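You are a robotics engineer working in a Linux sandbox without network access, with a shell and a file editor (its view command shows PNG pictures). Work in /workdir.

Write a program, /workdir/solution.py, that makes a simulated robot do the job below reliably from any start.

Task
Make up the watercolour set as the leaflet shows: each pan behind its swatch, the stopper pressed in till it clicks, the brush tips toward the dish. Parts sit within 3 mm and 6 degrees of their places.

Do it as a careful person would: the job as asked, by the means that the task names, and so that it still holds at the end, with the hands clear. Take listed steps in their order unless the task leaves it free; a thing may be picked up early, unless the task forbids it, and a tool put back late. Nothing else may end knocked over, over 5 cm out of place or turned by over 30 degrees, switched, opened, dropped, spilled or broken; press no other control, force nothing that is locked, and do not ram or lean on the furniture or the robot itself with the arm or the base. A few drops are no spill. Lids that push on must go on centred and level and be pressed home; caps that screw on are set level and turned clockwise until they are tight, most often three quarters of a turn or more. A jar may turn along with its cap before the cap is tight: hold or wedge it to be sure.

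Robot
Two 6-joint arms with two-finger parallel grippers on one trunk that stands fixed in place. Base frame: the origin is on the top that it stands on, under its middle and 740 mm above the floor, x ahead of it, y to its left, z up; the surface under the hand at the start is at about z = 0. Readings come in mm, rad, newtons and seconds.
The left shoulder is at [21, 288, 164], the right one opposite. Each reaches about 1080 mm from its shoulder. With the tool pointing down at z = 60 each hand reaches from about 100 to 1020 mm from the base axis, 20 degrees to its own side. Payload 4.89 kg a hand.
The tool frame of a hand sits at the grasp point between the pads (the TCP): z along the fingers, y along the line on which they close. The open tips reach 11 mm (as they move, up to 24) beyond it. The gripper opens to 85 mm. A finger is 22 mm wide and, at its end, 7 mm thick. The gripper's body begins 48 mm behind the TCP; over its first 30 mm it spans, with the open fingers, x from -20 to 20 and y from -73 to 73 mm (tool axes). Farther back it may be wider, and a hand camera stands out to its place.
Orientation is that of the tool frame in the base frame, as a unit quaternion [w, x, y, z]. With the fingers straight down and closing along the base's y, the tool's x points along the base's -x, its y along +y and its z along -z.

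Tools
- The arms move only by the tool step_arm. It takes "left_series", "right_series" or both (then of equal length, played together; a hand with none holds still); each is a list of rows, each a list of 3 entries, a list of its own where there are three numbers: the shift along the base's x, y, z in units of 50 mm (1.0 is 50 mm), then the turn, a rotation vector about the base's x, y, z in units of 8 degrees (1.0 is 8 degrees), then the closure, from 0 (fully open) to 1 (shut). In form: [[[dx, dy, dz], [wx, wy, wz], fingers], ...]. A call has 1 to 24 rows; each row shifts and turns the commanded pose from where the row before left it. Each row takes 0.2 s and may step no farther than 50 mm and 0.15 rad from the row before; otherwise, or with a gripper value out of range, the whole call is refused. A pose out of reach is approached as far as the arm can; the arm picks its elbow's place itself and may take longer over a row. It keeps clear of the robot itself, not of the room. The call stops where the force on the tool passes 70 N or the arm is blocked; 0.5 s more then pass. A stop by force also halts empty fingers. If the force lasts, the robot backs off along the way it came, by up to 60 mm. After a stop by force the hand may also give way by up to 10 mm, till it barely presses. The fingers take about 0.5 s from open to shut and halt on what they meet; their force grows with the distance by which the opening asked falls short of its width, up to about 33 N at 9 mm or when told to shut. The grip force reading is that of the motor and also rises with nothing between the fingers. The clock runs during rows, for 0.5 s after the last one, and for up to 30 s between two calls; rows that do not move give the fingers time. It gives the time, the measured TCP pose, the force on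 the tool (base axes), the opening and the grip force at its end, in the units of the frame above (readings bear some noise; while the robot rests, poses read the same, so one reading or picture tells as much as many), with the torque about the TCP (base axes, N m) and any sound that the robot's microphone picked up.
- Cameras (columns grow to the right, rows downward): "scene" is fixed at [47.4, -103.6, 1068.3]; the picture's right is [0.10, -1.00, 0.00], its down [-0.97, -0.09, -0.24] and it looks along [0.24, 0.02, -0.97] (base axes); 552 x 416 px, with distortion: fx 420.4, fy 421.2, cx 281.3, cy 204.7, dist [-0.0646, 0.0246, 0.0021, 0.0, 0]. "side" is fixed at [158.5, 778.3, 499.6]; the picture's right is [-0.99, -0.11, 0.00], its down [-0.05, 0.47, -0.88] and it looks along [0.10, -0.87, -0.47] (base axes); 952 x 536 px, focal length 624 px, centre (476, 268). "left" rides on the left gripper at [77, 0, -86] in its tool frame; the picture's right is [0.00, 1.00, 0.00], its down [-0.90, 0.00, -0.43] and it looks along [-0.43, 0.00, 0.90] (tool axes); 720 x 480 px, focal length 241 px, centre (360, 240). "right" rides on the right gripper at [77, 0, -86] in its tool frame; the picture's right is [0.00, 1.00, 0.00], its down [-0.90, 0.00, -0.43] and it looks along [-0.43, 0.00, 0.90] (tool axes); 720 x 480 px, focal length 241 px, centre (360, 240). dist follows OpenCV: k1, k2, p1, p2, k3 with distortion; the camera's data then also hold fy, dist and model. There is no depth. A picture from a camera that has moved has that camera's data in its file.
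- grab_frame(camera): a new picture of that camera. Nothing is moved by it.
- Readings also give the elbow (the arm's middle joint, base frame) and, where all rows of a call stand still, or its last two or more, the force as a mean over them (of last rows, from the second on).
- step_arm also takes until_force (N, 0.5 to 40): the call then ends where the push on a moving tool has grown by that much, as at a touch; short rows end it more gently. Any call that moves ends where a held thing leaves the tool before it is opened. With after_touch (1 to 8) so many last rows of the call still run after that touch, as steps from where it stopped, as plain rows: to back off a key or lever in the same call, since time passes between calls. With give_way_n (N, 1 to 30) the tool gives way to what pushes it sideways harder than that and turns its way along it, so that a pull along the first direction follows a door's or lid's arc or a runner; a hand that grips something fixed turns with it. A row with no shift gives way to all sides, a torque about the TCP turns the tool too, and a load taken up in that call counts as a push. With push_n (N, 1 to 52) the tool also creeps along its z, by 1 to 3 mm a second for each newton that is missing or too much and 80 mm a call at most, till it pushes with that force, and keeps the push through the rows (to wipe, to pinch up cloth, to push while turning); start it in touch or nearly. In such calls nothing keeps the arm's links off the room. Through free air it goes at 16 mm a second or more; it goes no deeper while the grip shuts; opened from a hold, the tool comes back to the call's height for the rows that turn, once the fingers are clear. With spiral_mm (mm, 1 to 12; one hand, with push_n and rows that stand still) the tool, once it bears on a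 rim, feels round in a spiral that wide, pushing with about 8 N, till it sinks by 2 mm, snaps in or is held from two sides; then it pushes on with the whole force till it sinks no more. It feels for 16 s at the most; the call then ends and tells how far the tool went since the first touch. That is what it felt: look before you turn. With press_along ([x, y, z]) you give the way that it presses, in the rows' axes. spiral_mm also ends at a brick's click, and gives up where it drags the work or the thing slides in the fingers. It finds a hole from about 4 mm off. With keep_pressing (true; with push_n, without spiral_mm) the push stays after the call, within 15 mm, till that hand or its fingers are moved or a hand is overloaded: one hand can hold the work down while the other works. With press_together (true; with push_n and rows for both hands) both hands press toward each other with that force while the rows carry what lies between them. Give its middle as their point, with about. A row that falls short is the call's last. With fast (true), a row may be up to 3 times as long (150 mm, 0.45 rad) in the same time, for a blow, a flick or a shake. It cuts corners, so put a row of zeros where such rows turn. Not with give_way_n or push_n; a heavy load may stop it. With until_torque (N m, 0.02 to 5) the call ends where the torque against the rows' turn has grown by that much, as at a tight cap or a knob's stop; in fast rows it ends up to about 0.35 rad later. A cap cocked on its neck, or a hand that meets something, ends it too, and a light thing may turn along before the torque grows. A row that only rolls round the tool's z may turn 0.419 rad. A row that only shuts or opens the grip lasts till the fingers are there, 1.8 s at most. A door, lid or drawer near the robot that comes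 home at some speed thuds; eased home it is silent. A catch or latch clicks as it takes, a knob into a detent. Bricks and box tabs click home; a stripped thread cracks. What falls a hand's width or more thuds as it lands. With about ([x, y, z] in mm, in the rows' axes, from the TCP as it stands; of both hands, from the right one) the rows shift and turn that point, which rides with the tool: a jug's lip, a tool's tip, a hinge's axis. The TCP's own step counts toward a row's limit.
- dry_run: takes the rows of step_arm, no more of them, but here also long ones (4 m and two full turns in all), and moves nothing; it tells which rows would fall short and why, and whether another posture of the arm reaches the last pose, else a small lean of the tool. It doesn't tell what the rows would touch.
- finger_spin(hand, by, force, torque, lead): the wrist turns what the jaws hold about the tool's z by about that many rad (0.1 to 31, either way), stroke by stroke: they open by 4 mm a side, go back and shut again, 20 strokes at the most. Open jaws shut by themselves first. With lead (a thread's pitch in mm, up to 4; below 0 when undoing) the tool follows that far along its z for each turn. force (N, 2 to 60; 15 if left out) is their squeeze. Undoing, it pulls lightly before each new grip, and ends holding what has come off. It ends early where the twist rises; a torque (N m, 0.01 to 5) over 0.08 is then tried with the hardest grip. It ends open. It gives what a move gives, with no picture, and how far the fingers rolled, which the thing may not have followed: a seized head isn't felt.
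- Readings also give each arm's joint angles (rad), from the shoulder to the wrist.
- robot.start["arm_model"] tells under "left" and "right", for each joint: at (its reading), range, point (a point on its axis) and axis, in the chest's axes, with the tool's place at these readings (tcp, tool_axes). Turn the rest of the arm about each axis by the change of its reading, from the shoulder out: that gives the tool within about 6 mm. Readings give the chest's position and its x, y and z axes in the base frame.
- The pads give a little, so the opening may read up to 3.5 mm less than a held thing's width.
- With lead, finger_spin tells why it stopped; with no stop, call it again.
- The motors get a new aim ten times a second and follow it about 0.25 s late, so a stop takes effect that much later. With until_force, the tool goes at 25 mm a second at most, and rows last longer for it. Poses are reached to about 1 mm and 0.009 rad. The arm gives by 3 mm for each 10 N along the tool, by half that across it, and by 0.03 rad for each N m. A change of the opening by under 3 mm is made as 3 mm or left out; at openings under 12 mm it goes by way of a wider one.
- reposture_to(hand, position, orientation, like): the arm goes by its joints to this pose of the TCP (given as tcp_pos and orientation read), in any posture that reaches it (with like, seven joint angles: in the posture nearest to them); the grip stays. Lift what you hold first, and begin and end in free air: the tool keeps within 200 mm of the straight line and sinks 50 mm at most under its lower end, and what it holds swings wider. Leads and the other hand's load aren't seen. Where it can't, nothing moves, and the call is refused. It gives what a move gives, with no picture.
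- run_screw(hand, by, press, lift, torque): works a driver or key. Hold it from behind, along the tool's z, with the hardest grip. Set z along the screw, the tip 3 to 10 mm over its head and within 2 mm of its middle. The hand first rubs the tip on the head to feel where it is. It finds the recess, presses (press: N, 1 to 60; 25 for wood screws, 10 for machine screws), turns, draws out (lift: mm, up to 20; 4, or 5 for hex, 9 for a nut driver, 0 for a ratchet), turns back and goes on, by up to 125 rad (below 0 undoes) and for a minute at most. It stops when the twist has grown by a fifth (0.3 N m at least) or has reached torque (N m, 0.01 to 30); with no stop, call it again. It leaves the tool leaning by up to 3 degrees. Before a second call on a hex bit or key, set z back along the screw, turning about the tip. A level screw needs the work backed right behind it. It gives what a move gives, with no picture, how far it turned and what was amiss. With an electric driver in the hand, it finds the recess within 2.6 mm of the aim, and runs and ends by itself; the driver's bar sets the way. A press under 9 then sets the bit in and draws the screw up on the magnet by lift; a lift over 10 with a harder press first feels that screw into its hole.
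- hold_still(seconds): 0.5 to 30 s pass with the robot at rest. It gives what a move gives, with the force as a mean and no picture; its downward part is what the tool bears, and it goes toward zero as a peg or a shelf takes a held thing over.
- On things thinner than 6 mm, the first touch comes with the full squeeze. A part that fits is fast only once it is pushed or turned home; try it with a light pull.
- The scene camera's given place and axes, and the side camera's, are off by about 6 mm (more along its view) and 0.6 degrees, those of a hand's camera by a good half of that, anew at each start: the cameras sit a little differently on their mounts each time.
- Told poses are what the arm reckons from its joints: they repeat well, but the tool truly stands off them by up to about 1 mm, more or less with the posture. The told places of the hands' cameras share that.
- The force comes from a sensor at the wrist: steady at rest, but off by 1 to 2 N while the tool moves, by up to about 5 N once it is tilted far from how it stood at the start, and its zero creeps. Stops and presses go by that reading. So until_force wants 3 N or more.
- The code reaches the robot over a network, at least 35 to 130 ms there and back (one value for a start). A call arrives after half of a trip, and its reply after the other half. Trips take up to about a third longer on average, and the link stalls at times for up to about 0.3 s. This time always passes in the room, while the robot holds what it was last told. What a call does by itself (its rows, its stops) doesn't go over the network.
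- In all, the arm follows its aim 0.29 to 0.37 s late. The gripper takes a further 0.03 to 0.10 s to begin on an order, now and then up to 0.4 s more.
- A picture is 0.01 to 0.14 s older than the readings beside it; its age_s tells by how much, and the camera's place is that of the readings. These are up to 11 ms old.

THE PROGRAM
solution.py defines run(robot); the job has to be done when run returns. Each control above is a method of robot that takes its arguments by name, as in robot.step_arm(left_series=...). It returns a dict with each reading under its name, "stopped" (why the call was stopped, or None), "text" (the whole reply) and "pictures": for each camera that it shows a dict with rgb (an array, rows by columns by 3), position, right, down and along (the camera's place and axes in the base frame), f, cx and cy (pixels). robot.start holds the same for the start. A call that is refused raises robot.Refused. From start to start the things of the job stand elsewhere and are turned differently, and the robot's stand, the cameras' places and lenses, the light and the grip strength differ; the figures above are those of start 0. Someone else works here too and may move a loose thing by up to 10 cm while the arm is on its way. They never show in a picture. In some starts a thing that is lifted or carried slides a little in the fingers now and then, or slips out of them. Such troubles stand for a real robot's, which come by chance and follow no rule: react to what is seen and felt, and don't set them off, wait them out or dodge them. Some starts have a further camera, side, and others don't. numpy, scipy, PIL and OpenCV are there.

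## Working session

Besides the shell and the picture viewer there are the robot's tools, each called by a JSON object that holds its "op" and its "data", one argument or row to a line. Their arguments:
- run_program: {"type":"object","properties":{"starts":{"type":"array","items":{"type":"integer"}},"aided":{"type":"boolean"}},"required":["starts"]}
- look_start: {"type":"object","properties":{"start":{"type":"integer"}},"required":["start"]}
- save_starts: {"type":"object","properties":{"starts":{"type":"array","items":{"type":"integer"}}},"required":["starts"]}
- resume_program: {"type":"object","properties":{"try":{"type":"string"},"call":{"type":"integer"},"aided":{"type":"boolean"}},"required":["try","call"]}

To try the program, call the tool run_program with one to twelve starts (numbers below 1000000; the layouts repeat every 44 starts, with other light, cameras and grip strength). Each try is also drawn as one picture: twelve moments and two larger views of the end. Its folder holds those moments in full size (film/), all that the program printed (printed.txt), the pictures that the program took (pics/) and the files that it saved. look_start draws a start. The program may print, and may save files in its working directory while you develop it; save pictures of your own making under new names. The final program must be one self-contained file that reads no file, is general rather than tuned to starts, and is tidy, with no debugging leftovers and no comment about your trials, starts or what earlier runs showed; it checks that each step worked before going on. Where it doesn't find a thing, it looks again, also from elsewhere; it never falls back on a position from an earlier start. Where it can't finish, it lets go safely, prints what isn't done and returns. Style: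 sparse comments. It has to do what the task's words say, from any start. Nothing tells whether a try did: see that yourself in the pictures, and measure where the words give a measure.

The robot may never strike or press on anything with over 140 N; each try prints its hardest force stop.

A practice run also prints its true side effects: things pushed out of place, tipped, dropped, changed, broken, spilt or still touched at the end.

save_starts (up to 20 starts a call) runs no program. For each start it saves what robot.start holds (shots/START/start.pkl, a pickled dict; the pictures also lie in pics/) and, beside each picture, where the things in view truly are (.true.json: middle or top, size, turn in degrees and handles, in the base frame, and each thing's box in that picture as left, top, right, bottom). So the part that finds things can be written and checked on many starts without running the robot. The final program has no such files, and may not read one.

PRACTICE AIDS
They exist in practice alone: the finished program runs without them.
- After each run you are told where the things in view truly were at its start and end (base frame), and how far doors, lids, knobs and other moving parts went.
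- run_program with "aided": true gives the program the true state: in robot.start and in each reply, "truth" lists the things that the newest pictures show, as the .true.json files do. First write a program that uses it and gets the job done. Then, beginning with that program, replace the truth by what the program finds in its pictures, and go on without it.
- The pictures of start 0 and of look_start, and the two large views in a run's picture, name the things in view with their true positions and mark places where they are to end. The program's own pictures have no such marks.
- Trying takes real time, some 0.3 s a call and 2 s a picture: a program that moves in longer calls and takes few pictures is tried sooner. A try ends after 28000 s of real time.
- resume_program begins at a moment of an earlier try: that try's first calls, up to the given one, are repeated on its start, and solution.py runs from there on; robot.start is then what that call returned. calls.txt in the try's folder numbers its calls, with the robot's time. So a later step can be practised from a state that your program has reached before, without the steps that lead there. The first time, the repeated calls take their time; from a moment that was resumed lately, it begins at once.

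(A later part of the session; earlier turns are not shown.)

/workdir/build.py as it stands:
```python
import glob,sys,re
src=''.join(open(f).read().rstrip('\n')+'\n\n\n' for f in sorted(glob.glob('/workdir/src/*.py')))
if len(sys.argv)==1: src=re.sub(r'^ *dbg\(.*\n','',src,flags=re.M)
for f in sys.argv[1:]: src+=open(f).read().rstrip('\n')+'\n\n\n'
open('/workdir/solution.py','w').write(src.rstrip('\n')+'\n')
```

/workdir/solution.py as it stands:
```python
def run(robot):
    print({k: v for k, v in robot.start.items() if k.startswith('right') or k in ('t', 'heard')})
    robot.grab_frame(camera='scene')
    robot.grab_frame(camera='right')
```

```bash
cd /workdir && for r in 016_start23 025_start8006 025_start8007 020_start67 023_start6029; do echo "== $r"; grep -B4 -A3 "left the tool\|slipped out" runs/$r/printed.txt | cut -c1-220; done; python t9.py 0 1 5 9 11 14 15 19 20 25 30 > /tmp/t9_new.txt; cat /tmp/t9_new.txt; echo; cat /tmp/t9_after.txt
```

```text
== 016_start23
[s16] plan right rest ('right', -90, 0) 0 27.0 474.6 True
[v76] pre right rest 1.0 70 [ 0.68 -0.07 -0.  ]
grip 14.1 [ 0.2 -0.7 -1. ] at [-0.03 -0.12  0.19]
[v77] held 0.97 [ 0.1   0.38 32.81] bias [-0.02  0.05 -0.2 ] [ 0.33  0.01 -0.04]
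STOP 486.0 [221.1  73.5  59.5] stopped in row 3 (right hand): the held thing left the tool; the commanded pose is now the measured one
right rest: stopped in row 3 (right hand): the held thing left the tool; the commanded pose is now the measured one
[v78] [v79] stock right rest [220.28  75.67   0.  ] 152.15 0.0 1.0 -0.1
[s17] plan right rest ('left', 90, 0) 0 27.0 365.1 True
[v80] pre right rest 1.0 70 [-0.6  -0.53  0.  ]
== 025_start8006
[s16] plan left rest ('right', -90, 0) 0 27.0 472.3 True
[v76] pre left rest 1.0 70 [0.06 0.07 0.  ]
grip 14.1 [-0.1  0.2  0.6] at [0.72 0.52 0.16]
[v77] held 1.0 [-0.14  0.58 32.55] bias [-0.  0.  0.] [ 0.01  0.   -0.  ]
STOP 482.8 [ 309.6 -205.9   60. ] stopped in row 3 (right hand): the held thing left the tool; the commanded pose is now the measured one
left rest: stopped in row 3 (right hand): the held thing left the tool; the commanded pose is now the measured one
[v78] [v79] stock back brush [ 445.54 -251.55   18.  ] -89.2 0.0 0.86 -0.03
[v80] stock back brush [ 444.74 -251.59   18.  ] -89.32 0.0 0.84 -0.02
fallen left rest [24. 62. 14.] [ 307.48 -227.08    0.  ] -103.55 0.0 0.93 [-0.03  0.61]
--
[s19] plan right rest ('left', 90, 0) 0 27.0 570.5 True
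[v89] pre right rest 1.0 70 [ 0.23 -0.15  0.  ]
grip 14.1 [0.5 0.2 0.4] at [-0.   -0.24 -0.08]
[v90] held 0.9 [ 0.16  0.29 32.41] bias [ 0.   -0.02 -0.08] [-0.12  0.02 -0.02]
STOP 583.0 [152.2 -17.6  82.3] stopped in row 1 (left hand): the held thing left the tool; the commanded pose is now the measured one
right rest: stopped in row 1 (left hand): the held thing left the tool; the commanded pose is now the measured one
[v91] [v92] stock right rest [145.26 -11.15   0.  ] 142.58 0.0 1.0 -0.09
[s20] plan right rest ('left', 90, 0) 0 27.0 590.1 True
[v93] pre right rest 1.0 70 [0.15 0.05 0.  ]
== 025_start8007
[s15] plan left rest ('right', -90, 0) 0 27.0 510.6 True
[v74] pre left rest 1.0 70 [ 0.2   1.11 -0.  ]
grip 13.9 [-0.2  0.1 -0.1] at [-0.35  0.03 -0.53]
[v75] held 0.96 [-0.51  0.19 32.19] bias [-0.    0.02 -0.03] [0.1 0.  0. ]
STOP 526.1 [ 531.  -136.4  123.6] stopped in row 10 (right hand): the held thing left the tool; the commanded pose is now the measured one
left rest: stopped in row 10 (right hand): the held thing left the tool; the commanded pose is now the measured one
[v76] [v77] stock right rest [ 567.08 -200.52   -0.  ] 88.76 0.0 1.0 -0.1
stock back brush [ 444.26 -252.14   18.  ] -90.03 0.0 0.84 -0.02
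stock front brush [ 488.33 -251.88   18.  ] -90.07 0.0 0.89 -0.05
== 020_start67
[s12] plan pot ('right', 45, 0) 0 53.0 86.6 True
[v61] pre pot 0.94 90 [-0.08  0.28  0.  ]
grip 39.6 [-1.   0.1  3.7] at [-0.37  0.02  0.36]
[v62] held 0.89 [-0.91 -0.01 40.69] bias [ 0.   -0.08 -0.09] [-0.15  0.1  -0.  ]
STOP 361.1 [ 359.8 -129.6   90.4] stopped in row 8 (right hand): the held thing left the tool; the commanded pose is now the measured one
pot: stopped in row 8 (right hand): the held thing left the tool; the commanded pose is now the measured one
[v63] [v64] fallen pot [42. 40. 40.] [ 358.41 -188.09    0.  ] -72.97 0.0 1.0 [-0.15  0.  ]
[s13] plan pot ('right', 180, 34) 0 53.0 367.8 False
[v65] pre pot 0.95 70 [-0.7   1.52  0.  ]
== 023_start6029
grey pan: the grey pan is not where it was
black pan: stopped in row 18 (right hand): the held thing left the tool; the commanded pose is now the measured one
black pan: stopped in row 4 (right hand): the arm was blocked (forearm on something outside); the commanded pose is now the measured one
black pan: the black pan is not where it was
black pan: the black pan is not where it was
right rest: stopped in row 4 (right hand): the held thing left the tool; the commanded pose is now the measured one
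back brush: the back brush does not go into its place
front brush: the front brush is not where it was
front brush: the front brush does not sit in its place
START 0 12.6 []
yellow:l lean-12@[303. 109.], orange:l, red:l, pink:l lean-12@[309. 329.], purple:l, blue:l, teal:l, green:l, beige:l, brown:r, grey:r lean-12@[110.  35.], black:l, pot:l lean12@[ 250. -462.] (1.8s), dish:l, stopper:r, left:r X, right:r lean-12@[  99. -148.] X, back:r, front:r
START 1 12.6 []
yellow:l lean-12@[129. 183.], orange:l lean-12@[128. 233.], red:l lean-12@[316. 283.], pink:r (1.8s), purple:l, blue:r park1 lean22@[196. 386.], teal:l lean-12@[262. 279.], green:l, beige:r park1, brown:r park1, grey:l, black:r, pot:l park1 lean-12@[  34. -157.], dish:l park1, stopper:r, left:r lean-12@[118.  64.] X, right:r lean-12@[ 170. -205.] X, back:r, front:r
START 5 12.2 []
yellow:l X, orange:l, red:l, pink:l tight, purple:l lean-12@[249. 277.], blue:r park1 lean12@[124. 324.], teal:l, green:l, beige:r, brown:l, grey:l, black:l lean-24@[198. 288.], pot:l (1.3s), dish:l park1, stopper:r, left:r X, right:r X, back:r, front:r
START 9 11.9 []
yellow:l, orange:l, red:l, pink:l, purple:l, blue:l lean-12@[230. 246.], teal:l, green:l, beige:l, brown:l, grey:l, black:l, pot:l lean12@[ 189. -403.] (2.3s), dish:l, stopper:r, left:r X, right:r X, back:r, front:r
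START 11 12.1 []
yellow:l, orange:l lean-12@[128. 182.], red:l, pink:l lean-12@[289. 331.], purple:l, blue:r, teal:r, green:l, beige:l lean-12@[135. 238.], brown:l, grey:l, black:l, pot:l lean22@[86. 31.] (2.3s), dish:l park1, stopper:r lean-12@[ 230. -267.], left:l lean12@[ 178. -397.] (1.9s), right:l park1 X, back:r, front:r
START 14 12.5 []
yellow:l, orange:l lean12@[131. 241.], red:l, pink:r, purple:r, blue:r park1 lean-36@[135. 323.], teal:l lean-12@[197. 241.], green:l lean-12@[267. 275.], beige:r, brown:r (1.9s), grey:l, black:l lean-12@[171. 193.], pot:l lean-12@[109. 168.], dish:l lean12@[ 179. -337.], stopper:r lean-12@[ 176. -225.], left:l lean12@[  96. -151.] X, right:l lean12@[  15. -136.] X, back:r, front:r
START 15 13.3 []
yellow:l, orange:l, red:l, pink:l, purple:l, blue:r, teal:l, green:l, beige:r lean12@[203. 290.], brown:l, grey:l, black:l lean-12@[263. 287.], pot:r, dish:l lean12@[ 110. -158.], stopper:r, left:l X, right:l park1 lean-24@[ 51. -75.], back:r, front:r
START 19 13.2 []
yellow:l, orange:l lean-12@[158. 236.], red:l, pink:r park1, purple:l, blue:l lean12@[294. 389.], teal:l lean-12@[282. 315.], green:l, beige:r, brown:l, grey:l, black:l, pot:l, dish:l park1, stopper:r, left:r X, right:l park1 lean12@[  72. -303.], back:r, front:r
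START 20 12.3 []
yellow:l, orange:l lean12@[112.  47.], red:l, pink:l, purple:l, blue:r, teal:r, green:r, beige:l lean-12@[161. 241.], brown:l lean-12@[293. 327.], grey:l, black:l, pot:r, dish:l (2.0s), stopper:r, left:l X (2.4s), right:r lean-12@[ 113. -169.] X, back:r, front:r
START 25 13.0 []
yellow:l, orange:l, red:l, pink:r, purple:r, blue:l lean-12@[146. 235.], teal:l, green:l, beige:l lean-12@[119. 190.], brown:l, grey:l, black:l, pot:r, dish:l lean12@[ 188. -342.], stopper:r, left:r lean-12@[ 119. -157.] X, right:r X, back:r, front:r
START 30 12.6 []
yellow:l, orange:l lean-12@[178. 224.], red:l, pink:l, purple:l, blue:r (1.5s), teal:l, green:l, beige:r lean12@[198. 342.], brown:l lean-12@[317. 401.], grey:l, black:l, pot:l, dish:r, stopper:r lean-12@[ 284. -196.], left:l park1 X, right:r X, back:r, front:r

START 0 7.9 []
yellow:l lean-12@[303. 109.], orange:l, red:l, pink:l lean-12@[309. 329.], purple:l, blue:l, teal:l, green:l, beige:l, brown:r, grey:r lean-12@[110.  35.], black:l, pot:l lean12@[ 250. -462.] (1.5s), dish:l, stopper:r, left:r X, right:r lean-12@[  99. -148.] X, back:r, front:r
START 1 8.1 []
yellow:l lean-12@[129. 183.], orange:l lean-12@[128. 233.], red:l lean-12@[316. 283.], pink:r, purple:l, blue:r, teal:r, green:r, beige:r park1, brown:r park1, grey:l, black:r, pot:l park1 lean-12@[  34. -157.], dish:l park1, stopper:r, left:r lean-12@[118.  64.] X, right:r lean-12@[ 170. -205.] X, back:r, front:r
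START 5 7.7 []
yellow:l, orange:l, red:l, pink:l, purple:l lean-12@[249. 277.], blue:r park1 lean12@[124. 324.], teal:l, green:l, beige:r, brown:l, grey:l, black:r, pot:l, dish:l park1, stopper:r, left:r X, right:r X, back:r, front:r
START 9 7.8 []
yellow:l, orange:l, red:l, pink:l, purple:l, blue:l lean-12@[230. 246.], teal:l, green:l, beige:l, brown:l, grey:l, black:l, pot:l lean12@[ 189. -403.] (1.4s), dish:l, stopper:r, left:r X, right:r X, back:r, front:r
START 11 7.1 []
yellow:l, orange:l lean-12@[128. 182.], red:l, pink:l lean-12@[289. 331.], purple:l, blue:r, teal:r, green:l, beige:l lean-12@[135. 238.], brown:l, grey:l, black:l, pot:l lean22@[86. 31.] (1.6s), dish:l park1, stopper:r lean-12@[ 230. -267.], left:l lean12@[ 178. -397.] (1.4s), right:l park1 X, back:r, front:r
START 14 7.7 []
yellow:l X, orange:l lean12@[131. 241.], red:l lean-12@[319. 274.], pink:r, purple:r, blue:r park1 lean-36@[135. 323.], teal:l lean-12@[197. 241.], green:l lean-12@[267. 275.], beige:r, brown:r, grey:l, black:l lean-12@[171. 193.], pot:l lean-12@[109. 168.], dish:l lean12@[ 179. -337.], stopper:r lean-12@[ 176. -225.], left:l lean12@[  96. -151.] X, right:l lean12@[  15. -136.] X, back:r, front:r
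START 15 7.4 []
yellow:l, orange:l, red:l, pink:l, purple:l, blue:r, teal:l, green:l, beige:r park1, brown:l, grey:l, black:l lean-12@[263. 287.], pot:r, dish:l lean12@[ 110. -158.], stopper:r, left:l X, right:l park1 lean-24@[ 51. -75.], back:r, front:r
START 19 7.1 []
yellow:l, orange:l lean-12@[158. 236.], red:l, pink:r park1, purple:l, blue:l lean12@[294. 389.], teal:l lean-12@[282. 315.], green:l, beige:r, brown:l, grey:l, black:l, pot:l, dish:l park1, stopper:r, left:r X, right:l park1 lean12@[  72. -303.], back:r, front:r
START 20 6.9 []
yellow:l, orange:l lean12@[112.  47.], red:l, pink:l, purple:l, blue:r, teal:r, green:r, beige:r park1, brown:l lean-12@[293. 327.], grey:l, black:l, pot:r, dish:l (1.5s), stopper:r, left:l lean12@[ 196. -461.] X (1.6s), right:r lean-12@[ 113. -169.] X, back:r, front:r
START 25 7.7 []
yellow:l, orange:l, red:l, pink:r, purple:r, blue:l lean-12@[146. 235.], teal:l, green:l, beige:l lean-12@[119. 190.], brown:l, grey:l, black:l, pot:r, dish:l lean12@[ 188. -342.], stopper:r, left:r lean-12@[ 119. -157.] X, right:r X, back:r, front:r
START 30 7.7 []
yellow:l, orange:l lean-12@[178. 224.], red:l, pink:l, purple:l, blue:r, teal:l, green:l, beige:r lean12@[198. 342.], brown:l lean-12@[317. 401.], grey:l, black:l, pot:l, dish:r, stopper:r lean-12@[ 284. -196.], left:l park1 X, right:r X, back:r, front:r
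```

```bash
cd /workdir && python build.py xdbg.py && cp -r src src_031
```

```text
(no output)
```

{"op": "run_program", "data": {
  "starts": [8107,8103,9001,9002,9003,9004,9005,9006,9007,9008,9009,9010]
}}

```text
start 8107: the program ran to its end; ended at 658 s after 536 calls; force stops 0; side effects: none; picture: runs/031_start8107/film.png
truly, at the start (base frame, mm): yellow paint pan middle [186.0, 168.0, 8.0], turned -89.0 degrees; orange paint pan middle [128.0, 182.0, 8.0], turned -94.0 degrees; red paint pan middle [404.0, 290.0, 8.0], turned -99.0 degrees; pink paint pan middle [289.0, 330.0, 8.0], turned 172.0 degrees; purple paint pan middle [339.0, 161.0, 8.0], turned -71.0 degrees; blue paint pan middle [239.0, 328.0, 8.0], turned -88.0 degrees; teal paint pan middle [229.0, 246.0, 8.0], turned -88.0 degrees; green paint pan middle [378.0, 212.0, 8.0], turned 31.0 degrees; beige paint pan middle [136.0, 237.0, 8.0], turned -84.0 degrees; brown paint pan middle [356.0, 340.0, 8.0], turned -95.0 degrees; grey paint pan middle [161.0, 91.0, 8.0], turned -107.0 degrees; black paint pan middle [246.0, 177.0, 8.0], turned -67.0 degrees; mixing dish middle [151.0, -285.0, 9.0], turned -101.0 degrees; water pot middle [87.0, 31.0, 21.0], turned 87.0 degrees; brush rest middle [178.0, -398.0, 12.0], turned -8.0 degrees; small cane brush middle [393.0, -252.0, 24.0], turned -90.0 degrees
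truly, at the end (base frame, mm): yellow paint pan middle [369.0, 108.0, 20.0], turned 90.0 degrees; orange paint pan middle [369.0, 81.0, 20.0], turned 90.0 degrees; red paint pan middle [369.0, 54.0, 20.0], turned -90.0 degrees; pink paint pan middle [369.0, 27.0, 20.0], turned 90.0 degrees; purple paint pan middle [369.0, 0.0, 20.0], turned -90.0 degrees; blue paint pan middle [369.0, -27.0, 20.0], turned 90.0 degrees; teal paint pan middle [317.0, 108.0, 20.0], turned -90.0 degrees; green paint pan middle [317.0, 81.0, 20.0], turned 90.0 degrees; beige paint pan middle [317.0, 54.0, 20.0], turned -90.0 degrees; brown paint pan middle [317.0, 27.0, 20.0], turned -90.0 degrees; grey paint pan middle [317.0, 0.0, 20.0], turned -90.0 degrees; black paint pan middle [317.0, -27.0, 20.0], turned -90.0 degrees; mixing dish middle [266.0, -88.0, 21.0], turned -134.0 degrees; water pot middle [353.0, -87.0, 33.0], turned 152.0 degrees; brush rest middle [252.0, 88.0, 24.0], turned -90.0 degrees; small cane brush middle [268.0, 35.0, 36.0], turned -90.0 degrees
                                                                                                                                                                                                                                                                                                                                                                                                                                                                                                                                                                                                                                                                                                                                                                                                                                                                                                                                                                                                                                                                                                                                                                                                                                                                                                                                                                              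                                                                                                                                                                                                                                                                                                                                                                                                                                                                                                                                                                                                                                                                                                                                                                                                                                                                                                                                                                                                                                                                                                                                                                                                                 
end

start 8103: the program ran to its end; ended at 673 s after 613 calls; force stops 0; side effects: none; picture: runs/031_start8103/film.png
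truly, at the start (base frame, mm): yellow paint pan middle [339.0, 185.0, 8.0], turned -86.0 degrees; orange paint pan middle [208.0, 96.0, 8.0], turned -117.0 degrees; red paint pan middle [491.0, 280.0, 8.0], turned 66.0 degrees; pink paint pan middle [467.0, 225.0, 8.0], turned -81.0 degrees; purple paint pan middle [499.0, 166.0, 8.0], turned -65.0 degrees; blue paint pan middle [234.0, 245.0, 8.0], turned -67.0 degrees; teal paint pan middle [379.0, 283.0, 8.0], turned -114.0 degrees; green paint pan middle [403.0, 215.0, 8.0], turned 46.0 degrees; beige paint pan middle [296.0, 253.0, 8.0], turned -98.0 degrees; brown paint pan middle [318.0, 323.0, 8.0], turned -35.0 degrees; grey paint pan middle [267.0, 166.0, 8.0], turned -132.0 degrees; black paint pan middle [353.0, 231.0, 8.0], turned -97.0 degrees; mixing dish middle [175.0, -215.0, 9.0], turned 121.0 degrees; water pot middle [367.0, -215.0, 21.0], turned 155.0 degrees; brush rest middle [475.0, -54.0, 12.0], turned -2.0 degrees; small cane brush middle [443.0, -252.0, 24.0], turned -90.0 degrees
truly, at the end (base frame, mm): yellow paint pan middle [418.0, 109.0, 20.0], turned 90.0 degrees; orange paint pan middle [418.0, 82.0, 20.0], turned 90.0 degrees; red paint pan middle [418.0, 55.0, 20.0], turned 91.0 degrees; pink paint pan middle [418.0, 28.0, 20.0], turned -90.0 degrees; purple paint pan middle [418.0, 1.0, 20.0], turned -89.0 degrees; blue paint pan middle [418.0, -26.0, 20.0], turned -90.0 degrees; teal paint pan middle [366.0, 109.0, 20.0], turned -89.0 degrees; green paint pan middle [366.0, 82.0, 20.0], turned 90.0 degrees; beige paint pan middle [366.0, 55.0, 20.0], turned -90.0 degrees; brown paint pan middle [366.0, 28.0, 20.0], turned -90.0 degrees; grey paint pan middle [366.0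, 1.0, 20.0], turned 90.0 degrees; black paint pan middle [366.0, -26.0, 20.0], turned -90.0 degrees; mixing dish middle [314.0, -87.0, 21.0], turned 81.0 degrees; water pot middle [403.0, -86.0, 33.0], turned 94.0 degrees; brush rest middle [302.0, 27.0, 24.0], turned 90.0 degrees; small cane brush middle [317.0, 35.0, 36.0], turned -90.0 degrees
                                                                                                                                                                                                                                                                                                                                                                                                                                                                                                                                                                                                                                                                                                                                                                                                                                                                                                                                                                                                                                                                                                                                                                                                                                                                                                                                                                                                                                                                                                                                                                                                                                                                                                                                                                                                                                                                                                                                                                                                                                                                                                                                  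                                                                                                                                                                                                                                                                                                                                                                                                                                                             
end

start 9001: the program ran to its end; ended at 792 s after 629 calls; force stops 0; side effects: none; picture: runs/031_start9001/film.png
truly, at the start (base frame, mm): yellow paint pan middle [319.0, 124.0, 8.0], turned -97.0 degrees; orange paint pan middle [180.0, 172.0, 8.0], turned -69.0 degrees; red paint pan middle [420.0, 218.0, 8.0], turned -77.0 degrees; pink paint pan middle [204.0, 332.0, 8.0], turned 94.0 degrees; purple paint pan middle [395.0, 114.0, 8.0], turned -96.0 degrees; blue paint pan middle [146.0, 235.0, 8.0], turned -101.0 degrees; teal paint pan middle [241.0, 192.0, 8.0], turned -93.0 degrees; green paint pan middle [291.0, 227.0, 8.0], turned -79.0 degrees; beige paint pan middle [120.0, 190.0, 8.0], turned -74.0 degrees; brown paint pan middle [343.0, 234.0, 8.0], turned -54.0 degrees; grey paint pan middle [154.0, 107.0, 8.0], turned -126.0 degrees; black paint pan middle [347.0, 185.0, 8.0], turned -94.0 degrees; mixing dish middle [188.0, -342.0, 9.0], turned -79.0 degrees; water pot middle [352.0, -468.0, 21.0], turned 100.0 degrees; brush rest middle [576.0, -351.0, 12.0], turned -138.0 degrees; small cane brush middle [393.0, -302.0, 24.0], turned -90.0 degrees
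truly, at the end (base frame, mm): yellow paint pan middle [369.0, 58.0, 20.0], turned -90.0 degrees; orange paint pan middle [369.0, 31.0, 20.0], turned 90.0 degrees; red paint pan middle [369.0, 4.0, 20.0], turned 90.0 degrees; pink paint pan middle [369.0, -23.0, 20.0], turned 89.0 degrees; purple paint pan middle [369.0, -50.0, 20.0], turned -90.0 degrees; blue paint pan middle [369.0, -77.0, 20.0], turned -90.0 degrees; teal paint pan middle [317.0, 58.0, 20.0], turned 90.0 degrees; green paint pan middle [317.0, 31.0, 20.0], turned 90.0 degrees; beige paint pan middle [317.0, 4.0, 20.0], turned -89.0 degrees; brown paint pan middle [317.0, -23.0, 20.0], turned -90.0 degrees; grey paint pan middle [317.0, -50.0, 20.0], turned -90.0 degrees; black paint pan middle [317.0, -77.0, 20.0], turned -91.0 degrees; mixing dish middle [265.0, -138.0, 21.0], turned -45.0 degrees; water pot middle [353.0, -137.0, 33.0], turned 98.0 degrees; brush rest middle [252.0, -24.0, 24.0], turned 90.0 degrees; small cane brush middle [267.0, -16.0, 36.0], turned -90.0 degrees
                                                                                                                                                                                                                                                                                                                                                                                                                                                                                                                                                                                                                                                                                                                                                                                                                                                                                                                                                                                                                                                                                                                                                                                                                                                                                                                                                                           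                                                                                                                                                                                                                                                                                                                                                                                                                                                                                                                                                                                                                                                                                                                                                                                                                                                                                                                                                                                                                                                                                                                                                                                                                    
end

start 9002: the program ran to its end; ended at 647 s after 530 calls; force stops 0; side effects: none; picture: runs/031_start9002/film.png
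truly, at the start (base frame, mm): yellow paint pan middle [295.0, 135.0, 8.0], turned -104.0 degrees; orange paint pan middle [104.0, 100.0, 8.0], turned -118.0 degrees; red paint pan middle [479.0, 212.0, 8.0], turned -114.0 degrees; pink paint pan middle [298.0, 305.0, 8.0], turned -109.0 degrees; purple paint pan middle [478.0, 124.0, 8.0], turned 48.0 degrees; blue paint pan middle [180.0, 167.0, 8.0], turned -123.0 degrees; teal paint pan middle [291.0, 224.0, 8.0], turned -109.0 degrees; green paint pan middle [400.0, 115.0, 8.0], turned -50.0 degrees; beige paint pan middle [238.0, 245.0, 8.0], turned -77.0 degrees; brown paint pan middle [401.0, 224.0, 8.0], turned -64.0 degrees; grey paint pan middle [218.0, 108.0, 8.0], turned -97.0 degrees; black paint pan middle [290.0, 175.0, 8.0], turned -93.0 degrees; mixing dish middle [232.0, -353.0, 9.0], turned -130.0 degrees; water pot middle [93.0, -213.0, 21.0], turned 70.0 degrees; brush rest middle [101.0, -76.0, 12.0], turned 103.0 degrees; small cane brush middle [393.0, -302.0, 24.0], turned -90.0 degrees
truly, at the end (base frame, mm): yellow paint pan middle [369.0, 58.0, 20.0], turned -89.0 degrees; orange paint pan middle [369.0, 31.0, 20.0], turned 90.0 degrees; red paint pan middle [369.0, 4.0, 20.0], turned -90.0 degrees; pink paint pan middle [369.0, -23.0, 20.0], turned -90.0 degrees; purple paint pan middle [369.0, -50.0, 20.0], turned -90.0 degrees; blue paint pan middle [369.0, -77.0, 20.0], turned -90.0 degrees; teal paint pan middle [317.0, 57.0, 20.0], turned -90.0 degrees; green paint pan middle [317.0, 30.0, 20.0], turned 90.0 degrees; beige paint pan middle [317.0, 4.0, 20.0], turned -90.0 degrees; brown paint pan middle [317.0, -24.0, 20.0], turned -90.0 degrees; grey paint pan middle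 [317.0, -50.0, 20.0], turned -89.0 degrees; black paint pan middle [318.0, -77.0, 20.0], turned -90.0 degrees; mixing dish middle [265.0, -139.0, 21.0], turned -163.0 degrees; water pot middle [354.0, -138.0, 33.0], turned 95.0 degrees; brush rest middle [252.0, -24.0, 24.0], turned -90.0 degrees; small cane brush middle [268.0, -16.0, 36.0], turned -90.0 degrees
                                                                                                                                                                                                                                                                                                                                                                                                                                                                                                                                                                                                                                                                                                                                                                                                                                                                                                                                                                                                                                                                                                                                                                                                                                                                                                                                                                                                                                                                                                                                                                                                                                                                                                                                                                                                                                                                                                                                                                                                                                                                                                                 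                                                                                                                                                                                                                                                                                                                                                                                                                                                                              
end

start 9003: the program ran to its end; ended at 768 s after 589 calls; force stops 0; side effects: none; picture: runs/031_start9003/film.png
truly, at the start (base frame, mm): yellow paint pan middle [359.0, 68.0, 8.0], turned -67.0 degrees; orange paint pan middle [185.0, 28.0, 8.0], turned -93.0 degrees; red paint pan middle [421.0, 194.0, 8.0], turned -95.0 degrees; pink paint pan middle [348.0, 267.0, 8.0], turned -128.0 degrees; purple paint pan middle [445.0, 92.0, 8.0], turned -107.0 degrees; blue paint pan middle [178.0, 242.0, 8.0], turned -135.0 degrees; teal paint pan middle [236.0, 87.0, 8.0], turned -79.0 degrees; green paint pan middle [399.0, 150.0, 8.0], turned -122.0 degrees; beige paint pan middle [345.0, 190.0, 8.0], turned -98.0 degrees; brown paint pan middle [430.0, 284.0, 8.0], turned -87.0 degrees; grey paint pan middle [303.0, 73.0, 8.0], turned -96.0 degrees; black paint pan middle [268.0, 135.0, 8.0], turned -69.0 degrees; mixing dish middle [217.0, -285.0, 9.0], turned -112.0 degrees; water pot middle [147.0, -50.0, 21.0], turned 20.0 degrees; brush rest middle [338.0, -317.0, 12.0], turned 149.0 degrees; small cane brush middle [443.0, -352.0, 24.0], turned -90.0 degrees
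truly, at the end (base frame, mm): yellow paint pan middle [419.0, 7.0, 20.0], turned -91.0 degrees; orange paint pan middle [419.0, -20.0, 20.0], turned -90.0 degrees; red paint pan middle [419.0, -47.0, 20.0], turned -91.0 degrees; pink paint pan middle [419.0, -73.0, 20.0], turned -90.0 degrees; purple paint pan middle [419.0, -101.0, 20.0], turned -90.0 degrees; blue paint pan middle [419.0, -128.0, 20.0], turned 90.0 degrees; teal paint pan middle [367.0, 7.0, 20.0], turned 91.0 degrees; green paint pan middle [368.0, -20.0, 20.0], turned -90.0 degrees; beige paint pan middle [367.0, -47.0, 20.0], turned 90.0 degrees; brown paint pan middle [367.0, -74.0, 20.0], turned -90.0 degrees; grey paint pan middle [367.0, -100.0, 20.0], turned -90.0 degrees; black paint pan middle [367.0, -128.0, 20.0], turned -90.0 degrees; mixing dish middle [315.0, -188.0, 21.0], turned -82.0 degrees; water pot middle [403.0, -189.0, 33.0], turned 83.0 degrees; brush rest middle [302.0, -13.0, 24.0], turned -90.0 degrees; small cane brush middle [317.0, -65.0, 36.0], turned -90.0 degrees
                                                                                                                                                                                                                                                                                                                                                                                                                                                                                                                                                                                                                                                                                                                                                                                                                                                                                                                                                                                                                                                                                                                                                                                                                                                                                                                                                                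                                                                                                                                                                                                                                                                                                                                                                                                                                                                                                                                                                                                                                                                                                                                                                                                                                                                                                                                                                                                                                                                                                                                                                                                                               
end

start 9004: the program ran to its end; ended at 673 s after 534 calls; force stops 0; side effects: none; picture: runs/031_start9004/film.png
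truly, at the start (base frame, mm): yellow paint pan middle [352.0, 188.0, 8.0], turned -100.0 degrees; orange paint pan middle [169.0, 159.0, 8.0], turned -79.0 degrees; red paint pan middle [488.0, 256.0, 8.0], turned -101.0 degrees; pink paint pan middle [413.0, 281.0, 8.0], turned -89.0 degrees; purple paint pan middle [401.0, 167.0, 8.0], turned -96.0 degrees; blue paint pan middle [235.0, 289.0, 8.0], turned -59.0 degrees; teal paint pan middle [355.0, 274.0, 8.0], turned -114.0 degrees; green paint pan middle [489.0, 155.0, 8.0], turned -69.0 degrees; beige paint pan middle [215.0, 209.0, 8.0], turned -128.0 degrees; brown paint pan middle [324.0, 372.0, 8.0], turned 55.0 degrees; grey paint pan middle [208.0, 56.0, 8.0], turned -64.0 degrees; black paint pan middle [426.0, 218.0, 8.0], turned -87.0 degrees; mixing dish middle [277.0, -341.0, 9.0], turned -73.0 degrees; water pot middle [169.0, -237.0, 21.0], turned 71.0 degrees; brush rest middle [140.0, -69.0, 12.0], turned 56.0 degrees; small cane brush middle [443.0, -252.0, 24.0], turned -90.0 degrees
truly, at the end (base frame, mm): yellow paint pan middle [419.0, 108.0, 20.0], turned -90.0 degrees; orange paint pan middle [419.0, 81.0, 20.0], turned 90.0 degrees; red paint pan middle [419.0, 54.0, 20.0], turned -89.0 degrees; pink paint pan middle [419.0, 27.0, 20.0], turned -90.0 degrees; purple paint pan middle [419.0, 0.0, 20.0], turned -90.0 degrees; blue paint pan middle [419.0, -27.0, 20.0], turned -90.0 degrees; teal paint pan middle [367.0, 108.0, 20.0], turned -90.0 degrees; green paint pan middle [367.0, 81.0, 20.0], turned 90.0 degrees; beige paint pan middle [367.0, 54.0, 20.0], turned -89.0 degrees; brown paint pan middle [367.0, 27.0, 20.0], turned 90.0 degrees; grey paint pan middle [367.0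, 0.0, 20.0], turned -90.0 degrees; black paint pan middle [368.0, -27.0, 20.0], turned -90.0 degrees; mixing dish middle [315.0, -88.0, 21.0], turned 167.0 degrees; water pot middle [403.0, -87.0, 33.0], turned 78.0 degrees; brush rest middle [303.0, 88.0, 24.0], turned 90.0 degrees; small cane brush middle [318.0, 35.0, 36.0], turned -90.0 degrees
                                                                                                                                                                                                                                                                                                                                                                                                                                                                                                                                                                                                                                                                                                                                                                                                                                                                                                                                                                                                                                                                                                                                                                                                                                                                                                                                                                                                                                                                                                                                                                                                                                                                                                                                                                                                                                                                                                                                                                                                                                                                                                                                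                                                                                                                                                                                                                                                                                                                                                                                                                                                               
end

start 9005: the program ran to its end; ended at 648 s after 502 calls; force stops 0; side effects: none; picture: runs/031_start9005/film.png
truly, at the start (base frame, mm): yellow paint pan middle [360.0, 163.0, 8.0], turned -101.0 degrees; orange paint pan middle [159.0, 192.0, 8.0], turned -79.0 degrees; red paint pan middle [469.0, 231.0, 8.0], turned -96.0 degrees; pink paint pan middle [363.0, 337.0, 8.0], turned -98.0 degrees; purple paint pan middle [495.0, 177.0, 8.0], turned -96.0 degrees; blue paint pan middle [196.0, 352.0, 8.0], turned -129.0 degrees; teal paint pan middle [356.0, 285.0, 8.0], turned -89.0 degrees; green paint pan middle [422.0, 164.0, 8.0], turned -93.0 degrees; beige paint pan middle [261.0, 271.0, 8.0], turned -114.0 degrees; brown paint pan middle [310.0, 325.0, 8.0], turned -92.0 degrees; grey paint pan middle [268.0, 176.0, 8.0], turned 17.0 degrees; black paint pan middle [352.0, 221.0, 8.0], turned 72.0 degrees; mixing dish middle [194.0, -280.0, 9.0], turned -78.0 degrees; water pot middle [432.0, -395.0, 21.0], turned -129.0 degrees; brush rest middle [180.0, 69.0, 12.0], turned 59.0 degrees; small cane brush middle [443.0, -252.0, 24.0], turned -90.0 degrees
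truly, at the end (base frame, mm): yellow paint pan middle [419.0, 108.0, 20.0], turned -90.0 degrees; orange paint pan middle [419.0, 81.0, 20.0], turned 90.0 degrees; red paint pan middle [419.0, 54.0, 20.0], turned 90.0 degrees; pink paint pan middle [419.0, 27.0, 20.0], turned -90.0 degrees; purple paint pan middle [419.0, 0.0, 20.0], turned -90.0 degrees; blue paint pan middle [419.0, -27.0, 20.0], turned -89.0 degrees; teal paint pan middle [367.0, 108.0, 20.0], turned 90.0 degrees; green paint pan middle [367.0, 81.0, 20.0], turned 90.0 degrees; beige paint pan middle [367.0, 54.0, 20.0], turned -90.0 degrees; brown paint pan middle [367.0, 27.0, 20.0], turned -90.0 degrees; grey paint pan middle [367.0, 0.0, 20.0], turned -90.0 degrees; black paint pan middle [367.0, -27.0, 20.0], turned -90.0 degrees; mixing dish middle [315.0, -88.0, 21.0], turned -48.0 degrees; water pot middle [403.0, -87.0, 33.0], turned -160.0 degrees; brush rest middle [302.0, 26.0, 24.0], turned -90.0 degrees; small cane brush middle [288.0, 34.0, 36.0], turned -90.0 degrees
                                                                                                                                                                                                                                                                                                                                                                                                                                                                                                                                                                                                                                                                                                                                                                                                                                                                                                                                                                                                                                                                                                                                                                                                                                                                                                                                                                             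                                                                                                                                                                                                                                                                                                                                                                                                                                                                                                                                                                                                                                                                                                                                                                                                                                                                                                                                                                                                                                                                                                                                                                                                                  
end

start 9006: the program ran to its end; ended at 823 s after 684 calls; force stops 0; side effects: none; picture: runs/031_start9006/film.png
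truly, at the start (base frame, mm): yellow paint pan middle [342.0, 231.0, 8.0], turned -95.0 degrees; orange paint pan middle [178.0, 223.0, 8.0], turned -83.0 degrees; red paint pan middle [465.0, 337.0, 8.0], turned -127.0 degrees; pink paint pan middle [482.0, 399.0, 8.0], turned -56.0 degrees; purple paint pan middle [497.0, 173.0, 8.0], turned -74.0 degrees; blue paint pan middle [221.0, 399.0, 8.0], turned -131.0 degrees; teal paint pan middle [337.0, 328.0, 8.0], turned 82.0 degrees; green paint pan middle [416.0, 249.0, 8.0], turned -101.0 degrees; beige paint pan middle [197.0, 342.0, 8.0], turned 134.0 degrees; brown paint pan middle [317.0, 401.0, 8.0], turned -102.0 degrees; grey paint pan middle [159.0, 145.0, 8.0], turned -100.0 degrees; black paint pan middle [230.0, 170.0, 8.0], turned -121.0 degrees; mixing dish middle [384.0, -197.0, 9.0], turned -88.0 degrees; water pot middle [191.0, 93.0, 21.0], turned 80.0 degrees; brush rest middle [491.0, 109.0, 12.0], turned 120.0 degrees; small cane brush middle [443.0, -202.0, 24.0], turned -90.0 degrees
truly, at the end (base frame, mm): yellow paint pan middle [416.0, 163.0, 20.0], turned 91.0 degrees; orange paint pan middle [416.0, 136.0, 20.0], turned 91.0 degrees; red paint pan middle [417.0, 109.0, 20.0], turned -90.0 degrees; pink paint pan middle [417.0, 81.0, 20.0], turned -89.0 degrees; purple paint pan middle [418.0, 54.0, 20.0], turned -89.0 degrees; blue paint pan middle [418.0, 28.0, 20.0], turned -89.0 degrees; teal paint pan middle [364.0, 162.0, 20.0], turned 91.0 degrees; green paint pan middle [364.0, 135.0, 20.0], turned -89.0 degrees; beige paint pan middle [364.0, 108.0, 20.0], turned 91.0 degrees; brown paint pan middle [365.0, 81.0, 20.0], turned -89.0 degrees; grey paint pan middle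 [366.0, 53.0, 20.0], turned -89.0 degrees; black paint pan middle [366.0, 26.0, 20.0], turned 91.0 degrees; mixing dish middle [316.0, -35.0, 21.0], turned 153.0 degrees; water pot middle [403.0, -33.0, 33.0], turned 81.0 degrees; brush rest middle [301.0, 79.0, 24.0], turned -89.0 degrees; small cane brush middle [316.0, 87.0, 36.0], turned -89.0 degrees
                                                                                                                                                                                                                                                                                                                                                                                                                                                                                                                                                                                                                                                                                                                                                                                                                                                                                                                                                                                                                                                                                                                                                                                                                                                                                                                                                                                                                                                                                                                                                                                                                                                                                                                                                                                                                                                                                                                                                                                                                                                                                                                         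                                                                                                                                                                                                                                                                                                                                                                                                                                                                      
end

start 9007: the program ran to its end; ended at 629 s after 516 calls; force stops 0; side effects: none; picture: runs/031_start9007/film.png
truly, at the start (base frame, mm): yellow paint pan middle [352.0, 171.0, 8.0], turned -90.0 degrees; orange paint pan middle [201.0, 203.0, 8.0], turned -98.0 degrees; red paint pan middle [497.0, 258.0, 8.0], turned -107.0 degrees; pink paint pan middle [372.0, 331.0, 8.0], turned -83.0 degrees; purple paint pan middle [485.0, 159.0, 8.0], turned -106.0 degrees; blue paint pan middle [279.0, 375.0, 8.0], turned 96.0 degrees; teal paint pan middle [387.0, 289.0, 8.0], turned -85.0 degrees; green paint pan middle [453.0, 244.0, 8.0], turned 178.0 degrees; beige paint pan middle [259.0, 268.0, 8.0], turned -66.0 degrees; brown paint pan middle [434.0, 338.0, 8.0], turned -60.0 degrees; grey paint pan middle [294.0, 168.0, 8.0], turned -67.0 degrees; black paint pan middle [229.0, 114.0, 8.0], turned -132.0 degrees; mixing dish middle [220.0, -287.0, 9.0], turned -159.0 degrees; water pot middle [533.0, -386.0, 21.0], turned -152.0 degrees; brush rest middle [177.0, -32.0, 12.0], turned -162.0 degrees; small cane brush middle [443.0, -252.0, 24.0], turned -90.0 degrees
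truly, at the end (base frame, mm): yellow paint pan middle [419.0, 108.0, 20.0], turned -90.0 degrees; orange paint pan middle [419.0, 81.0, 20.0], turned 89.0 degrees; red paint pan middle [419.0, 54.0, 20.0], turned -90.0 degrees; pink paint pan middle [419.0, 27.0, 20.0], turned -91.0 degrees; purple paint pan middle [419.0, 0.0, 20.0], turned -90.0 degrees; blue paint pan middle [419.0, -27.0, 20.0], turned -90.0 degrees; teal paint pan middle [367.0, 108.0, 20.0], turned 90.0 degrees; green paint pan middle [367.0, 81.0, 20.0], turned 90.0 degrees; beige paint pan middle [367.0, 54.0, 20.0], turned -90.0 degrees; brown paint pan middle [367.0, 27.0, 20.0], turned -90.0 degrees; grey paint pan middle [367.0, 0.0, 20.0], turned -89.0 degrees; black paint pan middle [367.0, -27.0, 20.0], turned 90.0 degrees; mixing dish middle [315.0, -87.0, 21.0], turned 21.0 degrees; water pot middle [403.0, -87.0, 33.0], turned 176.0 degrees; brush rest middle [302.0, 88.0, 24.0], turned -90.0 degrees; small cane brush middle [317.0, 35.0, 36.0], turned -90.0 degrees
                                                                                                                                                                                                                                                                                                                                                                                                                                                                                                                                                                                                                                                                                                                                                                                                                                                                                                                                                                                                                                                                                                                                                                                                                                                                                                                                                                               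                                                                                                                                                                                                                                                                                                                                                                                                                                                                                                                                                                                                                                                                                                                                                                                                                                                                                                                                                                                                                                                                                                                                                                                                                
end

start 9008: the program ran to its end; ended at 652 s after 515 calls; force stops 0; side effects: none; picture: runs/031_start9008/film.png
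truly, at the start (base frame, mm): yellow paint pan middle [224.0, 106.0, 8.0], turned -85.0 degrees; orange paint pan middle [342.0, 215.0, 8.0], turned -116.0 degrees; red paint pan middle [448.0, 320.0, 8.0], turned -103.0 degrees; pink paint pan middle [294.0, 283.0, 8.0], turned -73.0 degrees; purple paint pan middle [435.0, 215.0, 8.0], turned -78.0 degrees; blue paint pan middle [297.0, 397.0, 8.0], turned -116.0 degrees; teal paint pan middle [327.0, 345.0, 8.0], turned -178.0 degrees; green paint pan middle [429.0, 263.0, 8.0], turned -74.0 degrees; beige paint pan middle [186.0, 264.0, 8.0], turned -88.0 degrees; brown paint pan middle [381.0, 418.0, 8.0], turned -89.0 degrees; grey paint pan middle [257.0, 225.0, 8.0], turned -105.0 degrees; black paint pan middle [362.0, 285.0, 8.0], turned -110.0 degrees; mixing dish middle [330.0, -177.0, 9.0], turned -91.0 degrees; water pot middle [193.0, 161.0, 21.0], turned -42.0 degrees; brush rest middle [220.0, -26.0, 12.0], turned 42.0 degrees; small cane brush middle [443.0, -202.0, 24.0], turned -90.0 degrees
truly, at the end (base frame, mm): yellow paint pan middle [419.0, 158.0, 20.0], turned -90.0 degrees; orange paint pan middle [419.0, 131.0, 20.0], turned -90.0 degrees; red paint pan middle [419.0, 104.0, 20.0], turned -91.0 degrees; pink paint pan middle [419.0, 77.0, 20.0], turned -90.0 degrees; purple paint pan middle [419.0, 50.0, 20.0], turned -90.0 degrees; blue paint pan middle [419.0, 23.0, 20.0], turned 90.0 degrees; teal paint pan middle [367.0, 158.0, 20.0], turned -90.0 degrees; green paint pan middle [367.0, 131.0, 20.0], turned 91.0 degrees; beige paint pan middle [367.0, 104.0, 20.0], turned -90.0 degrees; brown paint pan middle [367.0, 77.0, 20.0], turned -89.0 degrees; grey paint pan middle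 [367.0, 50.0, 20.0], turned -89.0 degrees; black paint pan middle [367.0, 23.0, 20.0], turned 90.0 degrees; mixing dish middle [315.0, -38.0, 21.0], turned 145.0 degrees; water pot middle [403.0, -37.0, 33.0], turned -71.0 degrees; brush rest middle [302.0, 138.0, 24.0], turned 90.0 degrees; small cane brush middle [288.0, 86.0, 36.0], turned -90.0 degrees
                                                                                                                                                                                                                                                                                                                                                                                                                                                                                                                                                                                                                                                                                                                                                                                                                                                                                                                                                                                                                                                                                                                                                                                                                                                                                                                                                                                                                                                                                                                                                                                                                                                                                                                                                                                                                                                                                                                                                                                                                                                                                                                        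                                                                                                                                                                                                                                                                                                                                                                                                                                                                       
end

start 9009: the program ran to its end; ended at 627 s after 518 calls; force stops 0; side effects: none; picture: runs/031_start9009/film.png
truly, at the start (base frame, mm): yellow paint pan middle [356.0, 216.0, 8.0], turned 27.0 degrees; orange paint pan middle [196.0, 146.0, 8.0], turned 43.0 degrees; red paint pan middle [490.0, 264.0, 8.0], turned -88.0 degrees; pink paint pan middle [476.0, 415.0, 8.0], turned -98.0 degrees; purple paint pan middle [429.0, 235.0, 8.0], turned -117.0 degrees; blue paint pan middle [348.0, 377.0, 8.0], turned -92.0 degrees; teal paint pan middle [354.0, 336.0, 8.0], turned -100.0 degrees; green paint pan middle [432.0, 311.0, 8.0], turned -109.0 degrees; beige paint pan middle [166.0, 283.0, 8.0], turned -79.0 degrees; brown paint pan middle [500.0, 366.0, 8.0], turned 82.0 degrees; grey paint pan middle [245.0, 263.0, 8.0], turned -61.0 degrees; black paint pan middle [302.0, 224.0, 8.0], turned -85.0 degrees; mixing dish middle [254.0, -274.0, 9.0], turned -100.0 degrees; water pot middle [180.0, -251.0, 21.0], turned 166.0 degrees; brush rest middle [317.0, -139.0, 12.0], turned -35.0 degrees; small cane brush middle [443.0, -202.0, 24.0], turned -90.0 degrees
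truly, at the end (base frame, mm): yellow paint pan middle [419.0, 157.0, 20.0], turned 90.0 degrees; orange paint pan middle [419.0, 130.0, 20.0], turned 90.0 degrees; red paint pan middle [418.0, 103.0, 20.0], turned 90.0 degrees; pink paint pan middle [418.0, 77.0, 20.0], turned -90.0 degrees; purple paint pan middle [418.0, 50.0, 20.0], turned 90.0 degrees; blue paint pan middle [418.0, 22.0, 20.0], turned 90.0 degrees; teal paint pan middle [366.0, 158.0, 20.0], turned -90.0 degrees; green paint pan middle [366.0, 131.0, 20.0], turned -90.0 degrees; beige paint pan middle [366.0, 104.0, 20.0], turned -90.0 degrees; brown paint pan middle [366.0, 77.0, 20.0], turned 90.0 degrees; grey paint pan middle [366.0, 50.0, 20.0], turned -90.0 degrees; black paint pan middle [367.0, 22.0, 20.0], turned -90.0 degrees; mixing dish middle [315.0, -38.0, 21.0], turned 141.0 degrees; water pot middle [403.0, -38.0, 33.0], turned -166.0 degrees; brush rest middle [302.0, 76.0, 24.0], turned 90.0 degrees; small cane brush middle [316.0, 85.0, 36.0], turned -90.0 degrees
                                                                                                                                                                                                                                                                                                                                                                                                                                                                                                                                                                                                                                                                                                                                                                                                                                                                                                                                                                                                                                                                                                                                                                                                                                                                                                                                                                            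                                                                                                                                                                                                                                                                                                                                                                                                                                                                                                                                                                                                                                                                                                                                                                                                                                                                                                                                                                                                                                                                                                                                                                                                                   
end

start 9010: the program ran to its end; ended at 685 s after 615 calls; force stops 0; side effects: none; picture: runs/031_start9010/film.png
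truly, at the start (base frame, mm): yellow paint pan middle [335.0, 176.0, 8.0], turned -99.0 degrees; orange paint pan middle [193.0, 189.0, 8.0], turned 10.0 degrees; red paint pan middle [463.0, 276.0, 8.0], turned -71.0 degrees; pink paint pan middle [264.0, 232.0, 8.0], turned -76.0 degrees; purple paint pan middle [490.0, 164.0, 8.0], turned -92.0 degrees; blue paint pan middle [278.0, 332.0, 8.0], turned 94.0 degrees; teal paint pan middle [400.0, 275.0, 8.0], turned -88.0 degrees; green paint pan middle [429.0, 204.0, 8.0], turned -109.0 degrees; beige paint pan middle [247.0, 280.0, 8.0], turned -112.0 degrees; brown paint pan middle [490.0, 232.0, 8.0], turned -84.0 degrees; grey paint pan middle [194.0, 126.0, 8.0], turned -120.0 degrees; black paint pan middle [336.0, 274.0, 8.0], turned -94.0 degrees; mixing dish middle [331.0, -237.0, 9.0], turned -80.0 degrees; water pot middle [152.0, 1.0, 21.0], turned 19.0 degrees; brush rest middle [489.0, -124.0, 12.0], turned 151.0 degrees; small cane brush middle [443.0, -252.0, 24.0], turned -90.0 degrees
truly, at the end (base frame, mm): yellow paint pan middle [416.0, 111.0, 20.0], turned 90.0 degrees; orange paint pan middle [417.0, 83.0, 20.0], turned 90.0 degrees; red paint pan middle [417.0, 56.0, 20.0], turned 91.0 degrees; pink paint pan middle [417.0, 30.0, 20.0], turned 90.0 degrees; purple paint pan middle [417.0, 3.0, 20.0], turned -90.0 degrees; blue paint pan middle [418.0, -24.0, 20.0], turned 91.0 degrees; teal paint pan middle [364.0, 110.0, 20.0], turned 91.0 degrees; green paint pan middle [365.0, 83.0, 20.0], turned -89.0 degrees; beige paint pan middle [365.0, 56.0, 20.0], turned -89.0 degrees; brown paint pan middle [365.0, 29.0, 20.0], turned -90.0 degrees; grey paint pan middle [365.0, 2.0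, 20.0], turned -91.0 degrees; black paint pan middle [366.0, -25.0, 20.0], turned 90.0 degrees; mixing dish middle [314.0, -87.0, 21.0], turned 161.0 degrees; water pot middle [402.0, -85.0, 33.0], turned 78.0 degrees; brush rest middle [300.0, 28.0, 24.0], turned -89.0 degrees; small cane brush middle [315.0, 36.0, 36.0], turned -90.0 degrees
                                                                                                                                                                                                                                                                                                                                                                                                                                                                                                                                                                                                                                                                                                                                                                                                                                                                                                                                                                                                                                                                                                                                                                                                                                                                                                                                                                                                                                                                                                                                                                                                                                                                                                                                                                                                                                                                                                                                                                                                                                                                                                                                     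                                                                                                                                                                                                                                                                                                                                                                                                                                                          
end
```

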